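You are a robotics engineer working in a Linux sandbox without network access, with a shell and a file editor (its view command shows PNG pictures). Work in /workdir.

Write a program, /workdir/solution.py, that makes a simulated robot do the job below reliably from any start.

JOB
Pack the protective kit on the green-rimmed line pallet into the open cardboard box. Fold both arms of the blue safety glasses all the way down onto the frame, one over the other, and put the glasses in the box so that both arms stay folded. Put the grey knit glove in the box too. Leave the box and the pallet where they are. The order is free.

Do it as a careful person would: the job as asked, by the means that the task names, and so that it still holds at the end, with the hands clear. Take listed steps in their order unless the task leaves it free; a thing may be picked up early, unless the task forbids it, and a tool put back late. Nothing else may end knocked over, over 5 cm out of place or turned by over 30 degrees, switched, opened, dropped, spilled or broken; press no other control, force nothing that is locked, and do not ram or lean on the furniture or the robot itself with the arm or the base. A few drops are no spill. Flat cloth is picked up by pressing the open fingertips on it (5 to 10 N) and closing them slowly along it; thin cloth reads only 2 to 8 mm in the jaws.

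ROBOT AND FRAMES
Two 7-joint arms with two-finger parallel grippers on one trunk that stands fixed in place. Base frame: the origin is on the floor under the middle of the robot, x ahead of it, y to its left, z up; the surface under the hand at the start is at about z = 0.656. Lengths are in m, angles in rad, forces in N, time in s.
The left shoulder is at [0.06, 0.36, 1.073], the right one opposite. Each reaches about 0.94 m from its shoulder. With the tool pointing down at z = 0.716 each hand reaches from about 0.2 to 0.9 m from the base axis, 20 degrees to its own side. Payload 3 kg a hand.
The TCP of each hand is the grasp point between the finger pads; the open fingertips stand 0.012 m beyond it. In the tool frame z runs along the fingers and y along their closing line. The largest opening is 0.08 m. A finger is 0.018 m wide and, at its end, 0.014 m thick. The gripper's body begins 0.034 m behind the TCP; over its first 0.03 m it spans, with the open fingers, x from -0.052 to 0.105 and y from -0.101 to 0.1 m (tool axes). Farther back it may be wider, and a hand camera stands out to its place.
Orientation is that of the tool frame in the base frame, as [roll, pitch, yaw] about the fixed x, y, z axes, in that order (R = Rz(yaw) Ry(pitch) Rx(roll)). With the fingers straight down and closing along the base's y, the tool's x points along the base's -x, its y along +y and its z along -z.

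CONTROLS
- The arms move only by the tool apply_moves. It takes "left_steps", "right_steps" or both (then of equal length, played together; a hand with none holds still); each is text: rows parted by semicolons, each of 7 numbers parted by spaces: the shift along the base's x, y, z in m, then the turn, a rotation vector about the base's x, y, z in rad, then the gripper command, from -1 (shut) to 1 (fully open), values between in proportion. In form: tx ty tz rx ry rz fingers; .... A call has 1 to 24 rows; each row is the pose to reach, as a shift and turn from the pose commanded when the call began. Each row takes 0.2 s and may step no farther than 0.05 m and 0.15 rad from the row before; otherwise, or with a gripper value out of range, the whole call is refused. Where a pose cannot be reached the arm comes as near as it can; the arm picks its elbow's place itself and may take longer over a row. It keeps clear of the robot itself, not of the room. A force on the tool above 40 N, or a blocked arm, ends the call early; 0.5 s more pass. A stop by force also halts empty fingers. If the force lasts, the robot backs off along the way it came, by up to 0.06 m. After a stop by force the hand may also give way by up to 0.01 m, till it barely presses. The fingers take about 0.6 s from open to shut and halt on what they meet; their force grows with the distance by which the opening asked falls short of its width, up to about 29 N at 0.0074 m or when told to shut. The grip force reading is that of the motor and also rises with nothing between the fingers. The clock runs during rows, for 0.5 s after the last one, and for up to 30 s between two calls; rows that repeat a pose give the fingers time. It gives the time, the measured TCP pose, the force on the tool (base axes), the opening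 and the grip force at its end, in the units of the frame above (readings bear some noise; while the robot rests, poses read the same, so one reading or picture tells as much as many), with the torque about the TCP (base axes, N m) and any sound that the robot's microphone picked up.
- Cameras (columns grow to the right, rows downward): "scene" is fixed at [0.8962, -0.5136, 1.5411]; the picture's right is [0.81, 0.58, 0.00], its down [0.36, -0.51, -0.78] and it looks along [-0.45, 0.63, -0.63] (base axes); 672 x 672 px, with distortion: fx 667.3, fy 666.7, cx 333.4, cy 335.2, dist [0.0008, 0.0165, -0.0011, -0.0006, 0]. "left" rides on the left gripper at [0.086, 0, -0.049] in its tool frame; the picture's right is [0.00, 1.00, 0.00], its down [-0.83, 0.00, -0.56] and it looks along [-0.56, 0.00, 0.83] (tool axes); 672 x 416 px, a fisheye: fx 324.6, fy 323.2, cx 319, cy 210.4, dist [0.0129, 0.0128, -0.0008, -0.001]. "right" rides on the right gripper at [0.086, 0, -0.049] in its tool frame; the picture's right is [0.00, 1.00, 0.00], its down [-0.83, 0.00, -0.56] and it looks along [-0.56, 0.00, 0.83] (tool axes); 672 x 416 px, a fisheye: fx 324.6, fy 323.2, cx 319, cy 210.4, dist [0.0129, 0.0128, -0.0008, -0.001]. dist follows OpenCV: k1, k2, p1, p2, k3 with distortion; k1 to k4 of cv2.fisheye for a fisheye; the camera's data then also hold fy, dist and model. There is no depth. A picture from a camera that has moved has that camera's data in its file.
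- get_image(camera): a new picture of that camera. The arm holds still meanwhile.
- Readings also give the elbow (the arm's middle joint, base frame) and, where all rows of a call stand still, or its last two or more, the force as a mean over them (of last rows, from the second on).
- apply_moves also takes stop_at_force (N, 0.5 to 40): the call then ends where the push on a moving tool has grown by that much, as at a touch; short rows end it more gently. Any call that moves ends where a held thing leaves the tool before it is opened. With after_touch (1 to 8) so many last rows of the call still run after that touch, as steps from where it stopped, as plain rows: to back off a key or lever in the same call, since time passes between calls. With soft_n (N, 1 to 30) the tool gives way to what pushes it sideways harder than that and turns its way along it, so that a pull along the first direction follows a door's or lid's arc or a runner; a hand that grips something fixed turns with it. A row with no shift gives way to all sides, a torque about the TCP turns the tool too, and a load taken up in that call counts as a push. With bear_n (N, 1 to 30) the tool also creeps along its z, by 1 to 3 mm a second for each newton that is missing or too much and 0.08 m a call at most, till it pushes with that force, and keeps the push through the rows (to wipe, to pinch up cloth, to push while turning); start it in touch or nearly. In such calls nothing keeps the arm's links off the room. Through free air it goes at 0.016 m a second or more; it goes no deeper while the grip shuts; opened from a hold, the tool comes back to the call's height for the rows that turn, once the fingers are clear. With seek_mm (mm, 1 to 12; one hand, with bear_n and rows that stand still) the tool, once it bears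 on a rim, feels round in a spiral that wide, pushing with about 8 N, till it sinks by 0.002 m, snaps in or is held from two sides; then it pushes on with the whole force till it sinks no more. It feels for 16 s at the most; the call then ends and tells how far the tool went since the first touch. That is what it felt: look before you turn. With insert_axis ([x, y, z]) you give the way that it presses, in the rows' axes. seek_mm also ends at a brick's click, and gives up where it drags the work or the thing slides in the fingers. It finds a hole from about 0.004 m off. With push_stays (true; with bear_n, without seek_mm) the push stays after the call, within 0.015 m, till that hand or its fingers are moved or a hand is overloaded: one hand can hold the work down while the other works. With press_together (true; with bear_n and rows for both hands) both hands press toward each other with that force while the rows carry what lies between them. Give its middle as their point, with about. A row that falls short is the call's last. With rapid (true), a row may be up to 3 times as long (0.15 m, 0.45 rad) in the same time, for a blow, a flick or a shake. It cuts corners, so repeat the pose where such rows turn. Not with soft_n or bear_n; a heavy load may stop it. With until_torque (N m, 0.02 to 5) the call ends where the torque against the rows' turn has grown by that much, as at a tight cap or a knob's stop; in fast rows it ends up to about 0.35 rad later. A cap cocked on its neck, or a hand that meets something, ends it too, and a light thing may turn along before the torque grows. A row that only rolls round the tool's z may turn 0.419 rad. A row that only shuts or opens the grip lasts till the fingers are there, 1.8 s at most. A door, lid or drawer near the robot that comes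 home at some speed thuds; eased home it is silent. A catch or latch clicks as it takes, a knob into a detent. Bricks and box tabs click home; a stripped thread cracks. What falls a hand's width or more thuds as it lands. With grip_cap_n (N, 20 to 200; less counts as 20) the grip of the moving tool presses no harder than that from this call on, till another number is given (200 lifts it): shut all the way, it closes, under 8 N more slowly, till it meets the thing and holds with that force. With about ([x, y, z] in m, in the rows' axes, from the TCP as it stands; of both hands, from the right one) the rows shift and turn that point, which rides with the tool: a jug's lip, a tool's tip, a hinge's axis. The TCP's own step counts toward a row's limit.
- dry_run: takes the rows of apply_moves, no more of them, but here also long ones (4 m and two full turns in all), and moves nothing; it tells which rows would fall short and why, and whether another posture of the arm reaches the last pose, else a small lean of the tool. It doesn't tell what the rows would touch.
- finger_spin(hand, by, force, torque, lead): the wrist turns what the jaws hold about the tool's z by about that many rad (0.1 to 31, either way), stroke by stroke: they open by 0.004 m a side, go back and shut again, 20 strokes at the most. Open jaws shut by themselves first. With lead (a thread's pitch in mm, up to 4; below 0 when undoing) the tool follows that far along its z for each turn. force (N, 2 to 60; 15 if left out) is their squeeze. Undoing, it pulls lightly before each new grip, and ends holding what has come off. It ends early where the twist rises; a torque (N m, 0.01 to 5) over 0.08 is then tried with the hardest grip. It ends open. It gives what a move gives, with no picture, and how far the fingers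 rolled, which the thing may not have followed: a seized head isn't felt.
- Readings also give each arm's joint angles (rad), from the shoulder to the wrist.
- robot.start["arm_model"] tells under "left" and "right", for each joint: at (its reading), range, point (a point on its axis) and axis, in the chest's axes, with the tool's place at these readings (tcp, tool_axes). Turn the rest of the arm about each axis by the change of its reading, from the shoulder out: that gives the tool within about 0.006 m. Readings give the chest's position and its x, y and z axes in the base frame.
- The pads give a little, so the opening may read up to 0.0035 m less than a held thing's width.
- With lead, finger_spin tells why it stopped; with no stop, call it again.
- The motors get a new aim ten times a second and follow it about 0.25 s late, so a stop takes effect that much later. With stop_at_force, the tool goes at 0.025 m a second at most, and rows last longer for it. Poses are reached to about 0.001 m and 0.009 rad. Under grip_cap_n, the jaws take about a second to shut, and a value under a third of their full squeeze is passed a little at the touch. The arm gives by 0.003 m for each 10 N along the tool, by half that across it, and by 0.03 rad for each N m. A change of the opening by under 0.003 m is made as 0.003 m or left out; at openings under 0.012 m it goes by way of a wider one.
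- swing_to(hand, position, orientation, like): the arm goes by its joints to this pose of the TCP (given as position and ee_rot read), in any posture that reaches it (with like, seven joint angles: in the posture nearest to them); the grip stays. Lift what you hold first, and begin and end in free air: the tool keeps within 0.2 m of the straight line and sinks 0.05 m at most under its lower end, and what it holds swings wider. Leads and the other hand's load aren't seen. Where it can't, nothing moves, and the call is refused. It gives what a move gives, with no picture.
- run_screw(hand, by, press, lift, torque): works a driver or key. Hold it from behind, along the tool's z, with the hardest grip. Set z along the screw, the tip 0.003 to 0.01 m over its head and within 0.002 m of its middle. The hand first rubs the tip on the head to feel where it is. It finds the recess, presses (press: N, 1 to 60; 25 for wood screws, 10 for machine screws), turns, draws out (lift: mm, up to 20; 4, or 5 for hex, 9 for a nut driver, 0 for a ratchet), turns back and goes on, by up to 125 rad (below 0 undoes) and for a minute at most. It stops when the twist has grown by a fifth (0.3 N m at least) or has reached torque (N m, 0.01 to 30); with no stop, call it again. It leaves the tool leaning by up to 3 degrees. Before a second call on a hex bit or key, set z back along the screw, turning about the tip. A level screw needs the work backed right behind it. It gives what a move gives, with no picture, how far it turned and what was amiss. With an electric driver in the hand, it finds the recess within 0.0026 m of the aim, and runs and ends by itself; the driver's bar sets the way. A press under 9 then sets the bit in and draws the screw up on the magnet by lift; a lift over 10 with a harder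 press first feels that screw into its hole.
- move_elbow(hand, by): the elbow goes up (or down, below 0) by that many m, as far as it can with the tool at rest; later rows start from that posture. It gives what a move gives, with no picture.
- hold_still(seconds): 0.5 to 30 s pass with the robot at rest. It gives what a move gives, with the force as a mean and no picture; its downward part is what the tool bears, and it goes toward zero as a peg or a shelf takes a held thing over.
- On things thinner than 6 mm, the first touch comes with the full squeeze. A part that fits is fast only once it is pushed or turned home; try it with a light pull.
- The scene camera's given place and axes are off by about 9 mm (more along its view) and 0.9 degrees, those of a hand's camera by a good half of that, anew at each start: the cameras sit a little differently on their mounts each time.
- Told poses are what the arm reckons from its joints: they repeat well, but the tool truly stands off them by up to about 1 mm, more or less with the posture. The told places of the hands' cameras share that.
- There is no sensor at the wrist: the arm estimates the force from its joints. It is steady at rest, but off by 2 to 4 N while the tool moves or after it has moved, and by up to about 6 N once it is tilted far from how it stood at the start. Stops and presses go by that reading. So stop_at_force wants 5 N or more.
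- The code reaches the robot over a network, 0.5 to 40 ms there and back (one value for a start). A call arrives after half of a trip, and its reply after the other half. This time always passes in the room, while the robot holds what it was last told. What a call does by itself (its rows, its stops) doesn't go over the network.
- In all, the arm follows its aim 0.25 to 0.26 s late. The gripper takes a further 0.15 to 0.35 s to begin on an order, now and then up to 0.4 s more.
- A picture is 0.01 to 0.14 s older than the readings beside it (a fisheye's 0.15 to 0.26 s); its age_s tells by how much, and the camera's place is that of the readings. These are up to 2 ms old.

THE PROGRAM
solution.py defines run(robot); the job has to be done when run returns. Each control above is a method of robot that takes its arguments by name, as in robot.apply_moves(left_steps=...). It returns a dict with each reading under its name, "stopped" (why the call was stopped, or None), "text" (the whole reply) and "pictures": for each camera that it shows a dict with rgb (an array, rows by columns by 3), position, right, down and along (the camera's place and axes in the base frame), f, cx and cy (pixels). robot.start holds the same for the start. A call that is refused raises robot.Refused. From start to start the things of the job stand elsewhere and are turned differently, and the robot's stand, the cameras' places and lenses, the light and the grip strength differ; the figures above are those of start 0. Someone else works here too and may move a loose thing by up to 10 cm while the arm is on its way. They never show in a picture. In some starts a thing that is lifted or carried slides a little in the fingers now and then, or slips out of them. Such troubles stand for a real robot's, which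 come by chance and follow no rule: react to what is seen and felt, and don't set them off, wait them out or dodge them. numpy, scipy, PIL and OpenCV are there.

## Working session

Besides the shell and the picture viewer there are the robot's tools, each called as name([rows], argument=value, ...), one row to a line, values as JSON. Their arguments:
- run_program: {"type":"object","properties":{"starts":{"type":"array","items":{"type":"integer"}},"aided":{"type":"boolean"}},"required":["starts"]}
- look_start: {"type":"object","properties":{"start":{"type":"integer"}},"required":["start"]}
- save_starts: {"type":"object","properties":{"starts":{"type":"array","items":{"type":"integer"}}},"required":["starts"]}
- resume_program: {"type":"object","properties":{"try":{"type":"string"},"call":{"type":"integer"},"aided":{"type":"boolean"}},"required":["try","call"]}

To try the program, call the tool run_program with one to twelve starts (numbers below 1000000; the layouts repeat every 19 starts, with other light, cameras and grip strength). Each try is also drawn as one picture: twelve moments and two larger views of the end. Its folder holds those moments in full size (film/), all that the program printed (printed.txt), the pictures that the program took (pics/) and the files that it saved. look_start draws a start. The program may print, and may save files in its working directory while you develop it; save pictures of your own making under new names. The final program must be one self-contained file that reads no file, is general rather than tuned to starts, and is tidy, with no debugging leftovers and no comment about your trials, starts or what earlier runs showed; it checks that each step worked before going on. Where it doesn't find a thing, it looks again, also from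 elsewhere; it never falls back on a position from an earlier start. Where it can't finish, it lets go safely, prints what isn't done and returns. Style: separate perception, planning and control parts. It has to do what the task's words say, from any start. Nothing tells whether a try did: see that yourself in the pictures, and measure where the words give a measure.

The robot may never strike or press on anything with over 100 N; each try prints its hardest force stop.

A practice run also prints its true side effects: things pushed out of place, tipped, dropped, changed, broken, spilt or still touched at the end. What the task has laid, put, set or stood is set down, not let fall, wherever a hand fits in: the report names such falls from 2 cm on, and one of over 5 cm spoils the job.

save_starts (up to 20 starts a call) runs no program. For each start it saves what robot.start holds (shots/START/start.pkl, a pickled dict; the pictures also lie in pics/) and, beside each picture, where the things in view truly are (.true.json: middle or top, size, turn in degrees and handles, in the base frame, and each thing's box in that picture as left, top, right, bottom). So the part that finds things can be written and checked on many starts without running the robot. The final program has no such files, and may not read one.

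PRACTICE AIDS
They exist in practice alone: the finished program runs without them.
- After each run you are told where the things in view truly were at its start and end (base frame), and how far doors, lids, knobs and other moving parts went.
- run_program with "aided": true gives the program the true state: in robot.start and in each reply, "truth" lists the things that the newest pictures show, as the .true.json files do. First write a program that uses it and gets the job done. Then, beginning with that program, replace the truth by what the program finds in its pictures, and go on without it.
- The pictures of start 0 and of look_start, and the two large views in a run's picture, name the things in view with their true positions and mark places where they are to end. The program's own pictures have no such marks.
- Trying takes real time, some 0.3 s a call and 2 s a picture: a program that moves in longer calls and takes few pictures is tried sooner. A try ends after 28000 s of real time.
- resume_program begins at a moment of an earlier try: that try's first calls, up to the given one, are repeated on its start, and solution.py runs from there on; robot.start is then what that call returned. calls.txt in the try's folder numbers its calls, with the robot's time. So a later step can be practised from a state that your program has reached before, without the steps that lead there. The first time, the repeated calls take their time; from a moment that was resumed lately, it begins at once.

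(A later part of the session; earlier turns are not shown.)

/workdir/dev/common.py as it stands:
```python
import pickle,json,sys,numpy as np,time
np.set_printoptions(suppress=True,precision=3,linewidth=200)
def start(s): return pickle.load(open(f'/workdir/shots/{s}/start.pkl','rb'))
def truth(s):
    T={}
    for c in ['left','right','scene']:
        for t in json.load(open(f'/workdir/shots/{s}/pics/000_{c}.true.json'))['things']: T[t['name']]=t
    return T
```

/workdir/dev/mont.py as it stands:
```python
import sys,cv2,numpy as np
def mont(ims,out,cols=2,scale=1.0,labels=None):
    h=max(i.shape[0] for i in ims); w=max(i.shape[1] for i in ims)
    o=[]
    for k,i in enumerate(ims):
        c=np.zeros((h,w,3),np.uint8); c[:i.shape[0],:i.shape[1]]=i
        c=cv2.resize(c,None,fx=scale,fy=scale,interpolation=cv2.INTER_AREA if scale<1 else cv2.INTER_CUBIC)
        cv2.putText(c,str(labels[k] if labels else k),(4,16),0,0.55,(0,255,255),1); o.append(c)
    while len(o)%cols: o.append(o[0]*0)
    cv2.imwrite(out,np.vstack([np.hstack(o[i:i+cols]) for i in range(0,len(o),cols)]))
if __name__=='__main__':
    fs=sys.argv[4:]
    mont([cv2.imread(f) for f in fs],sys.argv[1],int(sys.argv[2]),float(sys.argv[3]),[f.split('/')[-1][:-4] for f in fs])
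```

```bash
cd /workdir/dev; wc -l p*.py x_*.py lib.py; cat p1_geometry.py p1b_things.py
```

```text
  131 p1_geometry.py
  111 p1b_things.py
  160 p2a_view.py
  317 p2b_find.py
  119 p3a_arm.py
  339 p3b_plans.py
  198 p4_control.py
  286 p5_job.py
   24 x_exp.py
   24 x_log.py
   47 x_trace.py
   30 lib.py
 1786 total
"""Fold the safety glasses and pack them, with the knit glove, into the open box.

The file has five parts: geometry, perception, planning, control and the job itself.
Lengths are in metres, angles in radians, and poses in the robot's base frame.
"""
from copy import copy
from dataclasses import dataclass, field, replace
from itertools import product

import cv2
import numpy as np
from scipy.optimize import least_squares
from scipy.spatial import cKDTree
from scipy.spatial.transform import Rotation

# ======================================================================================
# Geometry: the shapes of the things and of the hand
# ======================================================================================

X, Y, Z = np.eye(3)
HANDS = ("right", "left")
FULL_OPENING = 0.08
FINGERTIP = 0.012                           # the fingertips stand this far beyond the TCP
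CAMERA_IN_TOOL = np.array([0.086, 0.0, -0.049])
CAMERA_PITCH = 0.595                        # the hand camera's lean from the tool's z

BOX_HEIGHT = 0.240
BOX_FLOOR = 0.006                           # thickness of the box's bottom
BOX_INNER = np.array([0.181, 0.136])        # half sizes
BOX_RIM = np.array([0.189, 0.1435])
BOX_FLAPS = np.array([0.204, 0.159])
BOX_FLAP_HEIGHT = 0.110                     # lower edge of the flaps that hang outside


def unit(v):
    v = np.asarray(v, float)
    return v / np.linalg.norm(v, axis=-1, keepdims=True)


def turn(vector):
    """Rotation matrix of a rotation vector."""
    return Rotation.from_rotvec(vector).as_matrix()


def turn_between(start, end):
    """Rotation vector that takes one orientation to another."""
    return Rotation.from_matrix(end @ np.swapaxes(start, -1, -2)).as_rotvec()


def heading(angle):
    return np.array([np.cos(angle), np.sin(angle), 0.0])


def azimuth(v):
    return np.arctan2(v[..., 1], v[..., 0])


def wrap(angle):
    return (angle + np.pi) % (2 * np.pi) - np.pi


def tool_down(yaw, lean=0.0, toward=0.0):
    """Tool pointing down, its camera facing `yaw`, the wrist leaning by `lean` to `toward`."""
    upright = turn(Z * yaw) @ np.diag([-1.0, 1.0, -1.0])
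    return turn(np.cross(Z, heading(toward)) * lean) @ upright


def resample(points, step):
    """Evenly spaced points along a polyline."""
    points = np.asarray(points, float)
    length = np.r_[0, np.cumsum(np.linalg.norm(np.diff(points, axis=0), axis=1))]
    at = np.linspace(0, length[-1], int(np.ceil(length[-1] / step)) + 1)
    return np.column_stack([np.interp(at, length, column) for column in points.T])


def rectangle_distance(points, half):
    """Signed distance of 2D points from a centred rectangle."""
    gap = np.abs(points) - half
    return np.linalg.norm(np.maximum(gap, 0), axis=-1) + np.minimum(gap.max(axis=-1), 0)


@dataclass
class Box:
    """The open box: the middle of its underside and the heading of its long side."""
    origin: np.ndarray
    yaw: float

    @property
    def rim(self):
        return self.origin[2] + BOX_HEIGHT

    @property
    def floor(self):
        return self.origin[2] + BOX_FLOOR

    def local(self, points):
        return (np.asarray(points) - self.origin) @ turn(Z * self.yaw)

    def world(self, points):
        return np.asarray(points) @ turn(Z * self.yaw).T + self.origin

    def corners(self, half, height):
        return self.world([[a * half[0], b * half[1], height] for a, b in ((1, 1), (-1, 1), (-1, -1), (1, -1))])

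    def hull(self):
        return np.vstack([self.corners(BOX_RIM, BOX_HEIGHT), self.corners(BOX_RIM - 0.005, 0.0),
                          self.corners((BOX_FLAPS[0], BOX_INNER[1]), BOX_FLAP_HEIGHT),
                          self.corners((BOX_INNER[0], BOX_FLAPS[1]), BOX_FLAP_HEIGHT)])

    def contains(self, points, margin=0.0):
        local = self.local(points)
        return (rectangle_distance(local[..., :2], BOX_INNER) < -margin) & (local[..., 2] < BOX_HEIGHT)

    def wall_distance(self, points):
        local = self.local(points)
        flat = np.maximum(rectangle_distance(local[..., :2], BOX_FLAPS),
                          -rectangle_distance(local[..., :2], BOX_INNER))
        above = local[..., 2] - BOX_HEIGHT
        return np.hypot(np.maximum(flat, 0), np.maximum(above, 0)) + np.minimum(np.maximum(flat, above), 0)

    def hides(self, eye, points):
        """Whether a wall stands between the eye and each point."""
        eye, points = self.local(eye), self.local(points)
        hidden = np.zeros(points.shape[:-1], bool)
        for axis, side in product((0, 1), (-1, 1)):
            span = points[..., axis] - eye[..., axis]
            share = (side * BOX_RIM[axis] - eye[..., axis]) / np.where(np.abs(span) < 1e-9, 1e-9, span)
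            hit = eye + share[..., None] * (points - eye)
            hidden |= ((share > 0) & (share < 1) & (hit[..., 2] < BOX_HEIGHT)
                       & (np.abs(hit[..., 1 - axis]) < BOX_FLAPS[1 - axis]))
        return hidden


# The glasses' own frame: u runs from the left hinge to the right one, v from the lens's
# lower edge to the brow bar, and w from the front of the lens towards the ears.
LEFT_ARM, RIGHT_ARM = 0, 1
HINGES = np.array([[-0.072, 0.015, 0.041], [0.072, 0.023, 0.041]])
FOLD_STOP = np.radians(88)
FOLD_TOLERANCE = np.radians(3.5)
ROD_RADIUS = 0.0027
HALF_BROW = np.array([[0.013, 0.0218, 0.0056], [0.033, 0.0218, 0.0070], [0.048, 0.0218, 0.0125],
                      [0.060, 0.0218, 0.0225], [0.0684, 0.0218, 0.0345], [0.072, 0.0218, 0.041]])
BROW = np.vstack([HALF_BROW[::-1] * [-1, 1, 1], HALF_BROW])
LENS_EDGES = np.vstack([BROW * [1, 0, 1] + [0, v, -0.0056] for v in (-0.0225, 0.0225)])
# One arm, as (distance from the hinge, bend inward, bend along v).
ARM_SHAPE = np.array([[0.0, 0.0, 0.0], [0.045, -0.0022, 0.0005], [0.0887, -0.0006, -0.003], [0.1116, 0.0056, -0.0213]])

# The glove's own frame: x runs from the middle of the hem to the fingers, y to the thumb.
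GLOVE_OUTLINE = 0.001 * np.array([
    (0, 29), (57, 30), (65, 38), (73, 58), (85, 71), (104, 81), (110, 79), (114, 71), (101, 60), (91, 47),
    (98, 42), (127, 51), (155, 60), (166, 58), (166, 46), (139, 31), (166, 28), (177, 21), (175, 12),
    (153, 2), (174, -4), (180, -12), (175, -20), (145, -25), (166, -41), (168, -50), (158, -53),
    (128, -45), (98, -40), (68, -37), (51, -30), (1, -29)])
GLOVE_THICKNESS = 0.028
GLOVE_HEM_HEIGHT = 0.016


@dataclass
class Thing:
    """A loose thing's pose."""
    origin: np.ndarray
    axes: np.ndarray

    def world(self, points):
        return np.asarray(points) @ self.axes.T + self.origin

    @property
    def yaw(self):
        return azimuth(self.axes[:, 0])


@dataclass
class Glasses(Thing):
    folds: np.ndarray = field(default_factory=lambda: np.zeros(2))

    @staticmethod
    def arm_axes(arm, fold):
        """Rows: along the arm, inward from it, and along its hinge, in the glasses' frame."""
        side = np.sign(HINGES[arm, 0])
        return np.array([[-side * np.sin(fold), 0, np.cos(fold)], [-side * np.cos(fold), 0, -np.sin(fold)], Y])

    def arm(self, arm, fold=None):
        fold = self.folds[arm] if fold is None else fold
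        return self.world(HINGES[arm] + ARM_SHAPE @ self.arm_axes(arm, fold))

    def rods(self):
        """The blue parts as polylines: left arm, right arm, brow bar."""
        return [self.arm(LEFT_ARM), self.arm(RIGHT_ARM), self.world(BROW)]

    def points(self):
        return np.vstack([resample(rod, 0.008) for rod in self.rods()] + [self.world(LENS_EDGES)])

    @property
    def middle(self):
        return self.world([0, 0, 0.025])

    @property
    def lowest(self):
        arms = np.vstack([self.arm(LEFT_ARM), self.arm(RIGHT_ARM)])
        return min(self.world(LENS_EDGES)[:, 2].min(), arms[:, 2].min() - ROD_RADIUS)

    @property
    def base(self):
        return np.array([*self.middle[:2], self.lowest])

    @property
    def open_arms(self):
        return [arm for arm in (LEFT_ARM, RIGHT_ARM) if self.folds[arm] < FOLD_STOP - FOLD_TOLERANCE]

    def with_folded(self, arm):
        return replace(self, folds=np.where(np.arange(2) == arm, FOLD_STOP, self.folds))

    @property
    def nearest_way(self):
        """The one of the frame's own six directions that points most nearly up."""
        up = self.axes[2]
        return np.sign(up) * (np.abs(up) == np.abs(up).max())

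    @property
    def lens_down(self):
        return self.axes[2, 2] > 0.9


@dataclass
class Glove(Thing):
    thumb: int = 1      # +1 with the thumb on the left of the fingers' direction, else -1

    def outline(self):
        flat = resample(np.vstack([GLOVE_OUTLINE, GLOVE_OUTLINE[:1]]), 0.012)
        return np.column_stack([flat[:, 0], flat[:, 1] * self.thumb, np.full(len(flat), GLOVE_HEM_HEIGHT)])

    def points(self):
        palm = [(x, y, GLOVE_THICKNESS) for x in np.arange(0.01, 0.16, 0.02) for y in (-0.015, 0.015)]
        return self.world(np.vstack([self.outline(), palm]))

    @property
    def base(self):
        return self.world([0.085, 0.005 * self.thumb, 0.0])

    @property
    def hem(self):
        return self.world([0.003, 0.0, GLOVE_HEM_HEIGHT])
```

```bash
cd /workdir/dev; cat p2a_view.py p2b_find.py
```

```text
# ======================================================================================
# Perception: cameras, colour masks, and model fits for the box, glasses, glove and pallet
# ======================================================================================

class Camera:
    """What is learned about one camera: its colour balance and the error of its mount."""

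    def __init__(self, picture):
        self.mount = np.zeros(6)    # shift, then turn, in the camera's own axes
        self.gains = self._white_balance(np.asarray(picture["rgb"], float).reshape(-1, 3))

    @staticmethod
    def _white_balance(colours):
        """Channel gains that make the light, nearly colourless parts of a picture grey."""
        colours = colours[(colours.max(axis=1) < 250) & (colours.min(axis=1) > 0.7 * colours.max(axis=1))]
        light = np.log(colours[colours.sum(axis=1) >= np.percentile(colours.sum(axis=1), 80)] + 1)
        return np.exp(-np.median(light - light.mean(axis=1, keepdims=True), axis=0))


class View:
    """One picture, colour-balanced, with the place and lens of its camera."""

    def __init__(self, camera, picture, opening=FULL_OPENING):
        self.camera, self.opening = camera, opening
        self.rgb = (np.asarray(picture["rgb"]) * camera.gains).astype(np.float32)
        self.hue, self.saturation, self.value = cv2.split(cv2.cvtColor(self.rgb / 255, cv2.COLOR_RGB2HSV))
        self.told_position = np.array(picture["position"], float)
        self.told_axes = Rotation.from_matrix(
            np.column_stack([picture["right"], picture["down"], picture["along"]])).as_matrix()
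        self.matrix = np.array([[picture["f"], 0, picture["cx"]], [0, picture["fy"], picture["cy"]], [0, 0, 1.0]])
        self.dist = np.array(picture["dist"], float)
        self.fisheye = picture["model"] == "fisheye"

    def pose(self, mount=None):
        mount = self.camera.mount if mount is None else mount
        return self.told_position + self.told_axes @ mount[:3], self.told_axes @ turn(mount[3:])

    def remounted(self, mounts):
        """This view as it would be if its camera had the mount given for it in `mounts`."""
        view = copy(self)
        view.camera = copy(self.camera)
        view.camera.mount = mounts.get(self.camera, self.camera.mount)
        return view

    @property
    def eye(self):
        return self.pose()[0]

    def project(self, points):
        eye, axes = self.pose()
        x, y, z = np.moveaxis((np.asarray(points) - eye) @ axes, -1, 0)
        k = self.dist
        if self.fisheye:
            radius = np.hypot(x, y) + 1e-12
            angle = np.minimum(np.arctan2(radius, z), 1.6)
            scale = angle * np.polyval([k[3], k[2], k[1], k[0], 1], angle ** 2) / radius
            x, y = x * scale, y * scale
        else:
            x, y = np.clip(x / np.maximum(z, 1e-3), -2, 2), np.clip(y / np.maximum(z, 1e-3), -2, 2)
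            square = x * x + y * y
            scale = np.polyval([k[4], k[1], k[0], 1], square)
            x, y = (x * scale + 2 * k[2] * x * y + k[3] * (square + 2 * x * x),
                    y * scale + 2 * k[3] * x * y + k[2] * (square + 2 * y * y))
        return np.stack([x, y], axis=-1) * self.matrix.diagonal()[:2] + self.matrix[:2, 2]

    def bearings(self, pixels):
        """Unit rays through these pixels, in the camera's own axes."""
        pixels = np.ascontiguousarray(pixels, float).reshape(-1, 1, 2)
        if not len(pixels):
            return np.zeros((0, 3))
        undistort = cv2.fisheye.undistortPoints if self.fisheye else cv2.undistortPoints
        flat = undistort(pixels, self.matrix, self.dist).reshape(-1, 2)
        return unit(np.column_stack([flat, np.ones(len(flat))]))

    def rays(self, pixels):
        return self.bearings(pixels) @ self.pose()[1].T

    def on_plane(self, pixels, height):
        """Where the pixels' rays meet a level plane; far away for those that never do."""
        rays = self.rays(pixels)
        return self.eye + rays * ((height - self.eye[2]) / np.minimum(rays[:, 2], -1e-3))[:, None]

    def usable(self, pixels):
        """Whether the pixels lie in the picture, and not on the hand that carries the camera."""
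        x, y = np.moveaxis(pixels, -1, 0)
        rows, columns = self.rgb.shape[:2]
        inside = (x > 3) & (x < columns - 4) & (y > 3) & (y < rows - 4)
        if not self.fisheye:
            return inside
        x, y = (x - self.matrix[0, 2]) / self.matrix[0, 0], (y - self.matrix[1, 2]) / self.matrix[1, 1]
        return inside & clear_of_hand(x, y, self.opening)

    def sample(self, image, points):
        """The image's values where the points show."""
        x, y = np.moveaxis(np.rint(self.project(points)).astype(int), -1, 0)
        return image[np.clip(y, 0, image.shape[0] - 1), np.clip(x, 0, image.shape[1] - 1)]

    def sees(self, points, box=None):
        seen = self.usable(self.project(points))
        return seen if box is None else seen & ~box.hides(self.eye, points)


def clear_of_hand(x, y, opening):
    """Whether a hand camera has a free view at these angles to the right and down."""
    gap = np.arctan(opening / 2 / 0.1) - 0.08
    on_finger = (y > 0.19) & (np.abs(x) > gap) & (np.abs(x) < gap + 0.30 + 0.9 * (y - 0.19))
    return (np.hypot(x, y) < 1.02) & (y < 0.50) & ~on_finger


def colour_mask(view, hues, saturation, chroma):
    return ((view.hue > hues[0]) & (view.hue < hues[1]) & (view.saturation > saturation)
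            & (view.saturation * view.value > chroma))


def closed(mask, size=3):
    return cv2.morphologyEx(mask.astype(np.uint8), cv2.MORPH_CLOSE, np.ones((size, size), np.uint8)) > 0


def edge_of(mask):
    return mask & (cv2.erode(mask.astype(np.uint8), cv2.getStructuringElement(cv2.MORPH_CROSS, (3, 3))) == 0)


def pixels_of(mask):
    return np.argwhere(mask)[:, ::-1].astype(float)


def thinned(rows, count):
    """At most `count` of the rows, spread over all of them."""
    return rows[np.random.default_rng(0).permutation(len(rows))[:count]]


def frame_mask(view):
    """The deep blue of the glasses, followed into the shade from where it is bright."""
    chroma_nearby = cv2.dilate(view.saturation * view.value, np.ones((7, 7), np.uint8))
    faint = closed(colour_mask(view, (227, 258), 0.42, np.clip(0.4 * chroma_nearby, 0.04, 0.11)))
    _, patches = cv2.connectedComponents(cv2.dilate(faint.astype(np.uint8), np.ones((5, 5), np.uint8)))
    return faint & np.isin(patches, patches[colour_mask(view, (227, 258), 0.45, 0.11)])


def cuff_mask(view):
    """The lighter blue of the glove's hem."""
    return colour_mask(view, (205, 227), 0.40, 0.09)


def cardboard_mask(view):
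    return closed(colour_mask(view, (18, 55), 0.25, 0.05), 5)


def ray_offsets(eye, rays, starts, ends, radius):
    """The angle by which each ray misses the nearest of some straight rods; negative within one."""
    start, span = starts - eye, ends - starts
    start_along, span_along = rays @ start.T, rays @ span.T
    product_across = (start * span).sum(axis=1) - start_along * span_along
    span_across = (span * span).sum(axis=1) - span_along ** 2
    share = np.clip(-product_across / (span_across + 1e-12), 0, 1)
    square = (start * start).sum(axis=1) - start_along ** 2 + 2 * share * product_across + share ** 2 * span_across
    across = np.sqrt(np.maximum(square, 1e-12))
    return ((across - radius) / np.hypot(across, start_along + share * span_along)).min(axis=1)


def softened(residuals, scale):
    """Residuals whose squares grow only slowly beyond `scale`, so that strays count little."""
    return np.sign(residuals) * scale * np.sqrt(np.log1p((residuals / scale) ** 2))


def within_reach(points):
    return (points[..., 0] > 0.18) & (np.hypot(points[..., 0], points[..., 1]) < 1.15)


def densest_spot(points, radius):
    """The middle of the largest cluster of points, or None if there are hardly any."""
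    points = thinned(points[within_reach(points)], 1500)
    if len(points) < 8:
        return None
    members = max(cKDTree(points).query_ball_point(points, radius), key=len)
    return points[members].mean(axis=0) if len(members) >= 8 else None


def spot_colour(views, mask_of, height, radius):
    """Roughly where most of a colour lies on a level plane."""
    return densest_spot(np.vstack([v.on_plane(pixels_of(mask_of(v)), height) for v in views]), radius)


# ---- the box ----

def box_outline(view, near):
    """Pixels on the outline of the patches of cardboard that lie around the place `near`."""
    count, labels, stats, middles = cv2.connectedComponentsWithStats(cardboard_mask(view).astype(np.uint8))
    off = np.linalg.norm(view.on_plane(middles, near[2]) - near, axis=1)
    patches = [i for i in range(1, count) if stats[i, cv2.CC_STAT_AREA] > 1200 and off[i] < 0.4]
    contours, _ = cv2.findContours(np.isin(labels, patches).astype(np.uint8), cv2.RETR_EXTERNAL,
                                   cv2.CHAIN_APPROX_NONE)
    pixels = np.vstack([c[:, 0] for c in contours] + [np.zeros((0, 2))])
    return pixels[view.usable(pixels)][::4]


def silhouette_gaps(box, eye, rays):
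    """How far each ray passes outside the box's silhouette, measured level with the rim."""
    def level(directions):
        return directions[:, :2] * ((box.rim - eye[2]) / np.minimum(directions[:, 2], -1e-3))[:, None]
    corners = level(box.hull() - eye)
    corners = corners[cv2.convexHull(corners.astype(np.float32), returnPoints=False)[:, 0]]
    edges = unit(np.roll(corners, -1, axis=0) - corners)
    outward = np.column_stack([edges[:, 1], -edges[:, 0]])
    return (level(rays) @ outward.T - (corners * outward).sum(axis=1)).max(axis=1)


def box_match(view, box):
    """The share of the cardboard's outline that lies on the box's silhouette; None if too little shows."""
    outline = box_outline(view, box.origin + Z * 0.6 * BOX_HEIGHT)
    if len(outline) < 60 or view.eye[2] < box.rim + 0.05:
        return None
    return np.mean(np.abs(silhouette_gaps(box, view.eye, view.rays(outline))) < 0.008)


def fit_box(views, near, table, tolerance):
    """The box standing on `table` whose silhouette best fits the views, or None."""
    above = np.array([near[0], near[1], table + 0.6 * BOX_HEIGHT])
    sights = [(v.eye, v.rays(box_outline(v, above))) for v in views if v.eye[2] > table + BOX_HEIGHT + 0.05]
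    sights = [(eye, rays) for eye, rays in sights if len(rays) > 30]
    if not sights:
        return None

    def as_box(x):
        return Box(np.array([x[0], x[1], table]), x[2])

    def gaps(x):
        return np.concatenate([silhouette_gaps(as_box(x), eye, rays) for eye, rays in sights])

    fits = []
    for yaw in np.arange(6) * np.pi / 6:
        x = np.array([near[0], near[1], yaw])
        for scale in (0.05, 0.015, tolerance):
            fit = least_squares(lambda x: softened(gaps(x), scale), x, x_scale=[0.01, 0.01, 0.05], max_nfev=20)
            x = fit.x
        fits.append(fit)
    x = min(fits, key=lambda fit: fit.cost).x
    return as_box(x) if np.mean(np.abs(gaps(x)) < 2 * tolerance) > 0.4 else None


def box_has_moved(view, box):
    """Whether the view shows the box clearly somewhere else."""
    match = box_match(view, box)
    if match is None or match > 0.6:
        return False
    other = fit_box([view], box.origin, box.origin[2], 0.004)
    return other is not None and (box_match(view, other) or 0.0) > match + 0.25


# ---- the glasses ----

MOUNT_SPREAD = np.array([0.004, 0.004, 0.008, 0.008, 0.008, 0.008])
EDGE_BLUR = 0.0017          # the angle by which a colour mask overgrows a thing's edge
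RESTING_WAYS = [turn(X * angle) for angle in (0, np.pi / 2, -np.pi / 2, np.pi)]


def frame_bearings(view, near, count=300):
    """Bearings of the outline of the deep blue, where its rays pass close to the place `near`."""
    pixels = pixels_of(edge_of(frame_mask(view)))
    bearings = view.bearings(pixels[view.usable(pixels)])
    eye, axes = view.pose()
    toward = (near - eye) @ axes
    close = (np.linalg.norm(np.cross(bearings, toward), axis=1) < 0.19) & (bearings @ toward > 0)
    return thinned(bearings[close], count)


def rod_offsets(glasses, eye, rays):
    """The angle by which each ray passes outside the outline of the blue parts."""
    rods = glasses.rods()
    starts, ends = np.vstack([rod[:-1] for rod in rods]), np.vstack([rod[1:] for rod in rods])
    return ray_offsets(eye, rays, starts, ends, ROD_RADIUS) - EDGE_BLUR


def rod_distance(view, glasses):
    return np.linalg.norm(np.vstack(glasses.rods()) - view.eye, axis=1).mean()


def fit_glasses(views, guess, support, support_spread=0.001, calibrate=(), scales=(0.015, 0.005, 0.0015)):
    """Refine the pose and folds of glasses that rest at the height `support`.

    Also fits the mounts of the cameras in `calibrate`. Returns the glasses and those mounts.
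    """
    sights = [(view, frame_bearings(view, guess.middle), rod_distance(view, guess)) for view in views]
    sights = [sight for sight in sights if len(sight[1]) > 20]

    def unpack(x):
        mounts = {camera: x[8 + 6 * i:14 + 6 * i] for i, camera in enumerate(calibrate)}
        return Glasses(guess.origin + x[:3], turn(x[3:6]) @ guess.axes, x[6:8]), mounts

    def residuals(x, scale):
        glasses, mounts = unpack(x)
        lying = np.r_[(glasses.lowest - support) / support_spread, np.cross(glasses.axes[2], guess.nearest_way) / 0.02]
        parts = [softened(lying, 3.0), x[:3] / 0.05, (x[6:8] - guess.folds) / 1.0]
        parts += [mount / MOUNT_SPREAD for mount in mounts.values()]
        for view, bearings, distance in sights:
            eye, axes = view.pose(mounts.get(view.camera))
            offsets = distance * rod_offsets(glasses, eye, bearings @ axes.T)
            parts.append(softened(offsets, scale) * 5000 / np.sqrt(len(offsets)))
        return np.concatenate(parts)

    x = np.concatenate([np.zeros(6), np.clip(guess.folds, 0, FOLD_STOP)] + [c.mount for c in calibrate])
    low, high = np.full(len(x), -np.inf), np.full(len(x), np.inf)
    low[6:8], high[6:8] = -0.04, FOLD_STOP + 0.04
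    size = np.r_[[0.005] * 3, [0.05] * 5, np.tile(MOUNT_SPREAD, len(calibrate))]
    for scale in scales:
        x = least_squares(residuals, x, bounds=(low, high), x_scale=size, args=(scale,), max_nfev=25, ftol=1e-4).x
    return unpack(x)


def glasses_match(view, glasses, box, slack=0.002):
    """From 0 to 1: how well the blue in the view and the modelled rods cover each other.

    None if the view shows too little of the place to tell.
    """
    points = np.vstack([resample(rod, 0.004) for rod in glasses.rods()])
    points = points[view.sees(points, box)]
    if len(points) < 25:
        return None
    rays = frame_bearings(view, glasses.middle) @ view.pose()[1].T
    if len(rays) < 10:
        return 0.0
    explained = np.mean(rod_offsets(glasses, view.eye, rays) * rod_distance(view, glasses) < slack)
    to_blue = cv2.distanceTransform((~frame_mask(view)).astype(np.uint8), cv2.DIST_L2, 3)
    pixel = np.linalg.norm(points - view.eye, axis=1) / view.matrix[0, 0]
    return min(explained, np.mean(view.sample(to_blue, points) * pixel <= slack))


def worst_match(views, glasses, box, slack=0.002):
    matches = [glasses_match(view, glasses, box, slack) for view in views]
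    return min((m for m in matches if m is not None), default=0.0)


def guess_glasses(view, near, support, count):
    """The likeliest poses of glasses that rest on `support` around the place `near`."""
    rays = frame_bearings(view, near, 80) @ view.pose()[1].T
    if len(rays) < 20:
        return []
    sight, guesses = rays.mean(axis=0), []
    for way, folds in product(RESTING_WAYS, product((0, FOLD_STOP / 2, FOLD_STOP), repeat=2)):
        shape = Glasses(np.zeros(3), way, np.array(folds))
        points = np.vstack([resample(rod, 0.01) for rod in shape.rods()])
        scored = []
        for yaw in np.arange(24) * np.pi / 12:
            spin = turn(Z * yaw)
            origin = np.array([*view.eye[:2], support - shape.lowest])
            for _ in range(3):
                offsets = points @ spin.T + origin - view.eye
                mean = np.average(unit(offsets), axis=0, weights=1 / np.linalg.norm(offsets, axis=1))
                origin = origin + offsets[:, 2].mean() * (sight / sight[2] - mean / mean[2])
            apart = np.sqrt(np.maximum(2 - 2 * rays @ unit(points @ spin.T + origin - view.eye).T, 0))
            scored.append((apart.min(axis=0).mean() + apart.min(axis=1).mean(),
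                           Glasses(origin, spin @ way, shape.folds)))
        guesses += sorted(scored, key=lambda pair: pair[0])[:2]
    return [glasses for _, glasses in sorted(guesses, key=lambda pair: pair[0])[:count]]


def search_glasses(views, near, support, box, calibrate=()):
    """Find the glasses around `near`, however they lie. Returns them, the fitted mounts and their match."""
    best = None, {}, 0.0
    for guess in [guess for view in views[-2:] for guess in guess_glasses(view, near, support, 6)]:
        glasses, mounts = fit_glasses(views, guess, support, calibrate=calibrate)
        match = worst_match([view.remounted(mounts) for view in views], glasses, box)
        if match > best[2] + 0.01:
            best = glasses, mounts, match
        if match > 0.97 and len(views) > 1:
            break
    return best


# ---- the glove ----

def glove_probes():
    """Points just inside the glove's outline and points just outside it, in its own frame."""
    grid = np.array(list(product(np.arange(-0.014, 0.195, 0.003), np.arange(-0.068, 0.097, 0.003))))
    outline = (GLOVE_OUTLINE * 1000).astype(np.float32)
    depth = np.array([cv2.pointPolygonTest(outline, tuple(p * 1000), True) for p in grid])
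    beyond_hem = grid[:, 0] > 0.009
    return grid[(depth > 0.5) & (depth < 8) & beyond_hem], grid[(depth < -0.5) & (depth > -8) & beyond_hem]


GLOVE_INSIDE, GLOVE_OUTSIDE = glove_probes()


def find_hems(view, height):
    """Patches of the hem's blue that have the hem's length, as (middle, direction) on a plane."""
    count, labels = cv2.connectedComponents(closed(cuff_mask(view) & ~frame_mask(view), 5).astype(np.uint8))
    hems = []
    for label in np.flatnonzero(np.bincount(labels.ravel(), minlength=count) >= 15)[1:]:
        points = view.on_plane(pixels_of(labels == label), height)
        middle = points.mean(axis=0)
        along = np.linalg.svd(points - middle, full_matrices=False)[2][0]
        if within_reach(middle) and 0.035 < np.ptp(points @ along) < 0.085:
            hems.append((middle, along))
    return hems


def knit_likeness(view, sample):
    """For each pixel, from 0 to 1, how like the colour at the points `sample` it is."""
    logs = np.log(cv2.GaussianBlur(view.rgb, (0, 0), 0.8) + 4)
    difference = logs - np.median(view.sample(logs, sample), axis=0)
    brightness = difference.mean(axis=2)
    tint = np.linalg.norm(difference - brightness[..., None], axis=2)
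    return np.exp(-(brightness / 0.5) ** 2 - (tint / 0.13) ** 2)


def fit_glove(view, hem, yaw, thumb, support, box):
    """Lay the glove's outline on the view, starting from its hem. Returns it and its contrast."""
    def spread(x, flat):
        flat = np.column_stack([flat[:, 0], flat[:, 1] * thumb, np.zeros(len(flat))])
        return flat @ turn(Z * x[2]).T + [x[0], x[1], hem[2]]

    x = np.array([*(hem - 0.003 * heading(yaw))[:2], yaw])
    likeness = knit_likeness(view, spread(x, np.array(list(product((0.02, 0.04, 0.06, 0.08), (-0.012, 0, 0.012))))))
    inside, outside = (flat[view.sees(spread(x, flat), box)] for flat in (GLOVE_INSIDE, GLOVE_OUTSIDE))
    if len(inside) < 0.4 * len(GLOVE_INSIDE) or len(outside) < 0.4 * len(GLOVE_OUTSIDE):
        return None, 0.0

    def contrast(x):
        return view.sample(likeness, spread(x, inside)).mean() - view.sample(likeness, spread(x, outside)).mean()

    def merit(x):
        return contrast(x) - 0.02 * (np.linalg.norm(x[:2] + 0.003 * heading(x[2])[:2] - hem[:2]) / 0.004) ** 2

    for size in (0.004, 0.004, 0.002, 0.001):
        x = max((x + np.array(step) * [size, size, 15 * size] for step in product((-1, 0, 1), repeat=3)), key=merit)
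    return Glove(np.array([x[0], x[1], support]), turn(Z * x[2]), thumb), contrast(x)


def find_glove(view, table, box):
    """The glove lying flat on the pallet or on the box's floor, or None."""
    best = None, 0.2
    for support, in_box in ((table, False), (box.floor, True)):
        for hem, along in find_hems(view, support + GLOVE_HEM_HEIGHT):
            if box.contains(hem) != in_box or box.hides(view.eye, hem):
                continue
            for side, thumb in product((-1, 1), repeat=2):
                found = fit_glove(view, hem, azimuth(along) + side * np.pi / 2, thumb, support, box)
                best = max(best, found, key=lambda pair: pair[1])
    return best[0]


# ---- the pallet ----

def clutter_mask(view):
    """Whatever stands out from the pallet's dark top: its rim, the rollers, small parts."""
    around = cv2.medianBlur(np.clip(view.value * 255, 0, 255).astype(np.uint8), 31) / 255
    light = (view.value > 1.5 * around + 0.07) | (view.value > 0.6) | colour_mask(view, (135, 180), 0.35, 0.08)
    _, labels, stats, _ = cv2.connectedComponentsWithStats(closed(light).astype(np.uint8))
    longest = stats[:, [cv2.CC_STAT_WIDTH, cv2.CC_STAT_HEIGHT]].max(axis=1)
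    return light & (longest[labels] > 10)


class BareTop:
    """A map of the pallet's top around a place: how far each spot is from the rim or any thing."""
    CELL, CELLS = 0.003, 360

    def __init__(self, views, around, table, box):
        self.corner = np.array([around[0], around[1], table]) - (X + Y) * self.CELL * self.CELLS / 2
        cells = self.corner + self.CELL * np.moveaxis(np.indices((self.CELLS, self.CELLS, 1)), 0, -1)[:, :, 0]
        seen, taken = np.zeros((2, self.CELLS, self.CELLS), bool)
        for view in views:
            screens = cv2.dilate((frame_mask(view) | cardboard_mask(view)).astype(np.uint8), np.ones((7, 7), np.uint8))
            shown = view.sees(cells, box) & (view.sample(screens, cells) == 0)
            shown &= np.linalg.norm(cells - view.eye, axis=-1) < 0.62
            seen |= shown
            taken |= shown & view.sample(clutter_mask(view), cells)
        from_box = rectangle_distance(box.local(cells)[..., :2], BOX_FLAPS)
        room = cv2.distanceTransform((seen & ~taken & (from_box > 0)).astype(np.uint8), cv2.DIST_L2, 5) * self.CELL
        _, regions = cv2.connectedComponents((room > 0.012).astype(np.uint8))
        pallet = np.bincount(regions[(from_box < 0.2) & (regions > 0)], minlength=2)[1:].argmax() + 1
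        self.room = room * (regions == pallet)

    def room_at(self, points):
        index = np.clip(np.rint((points - self.corner)[..., :2] / self.CELL).astype(int), 0, self.CELLS - 1)
        return self.room[index[..., 0], index[..., 1]]
```

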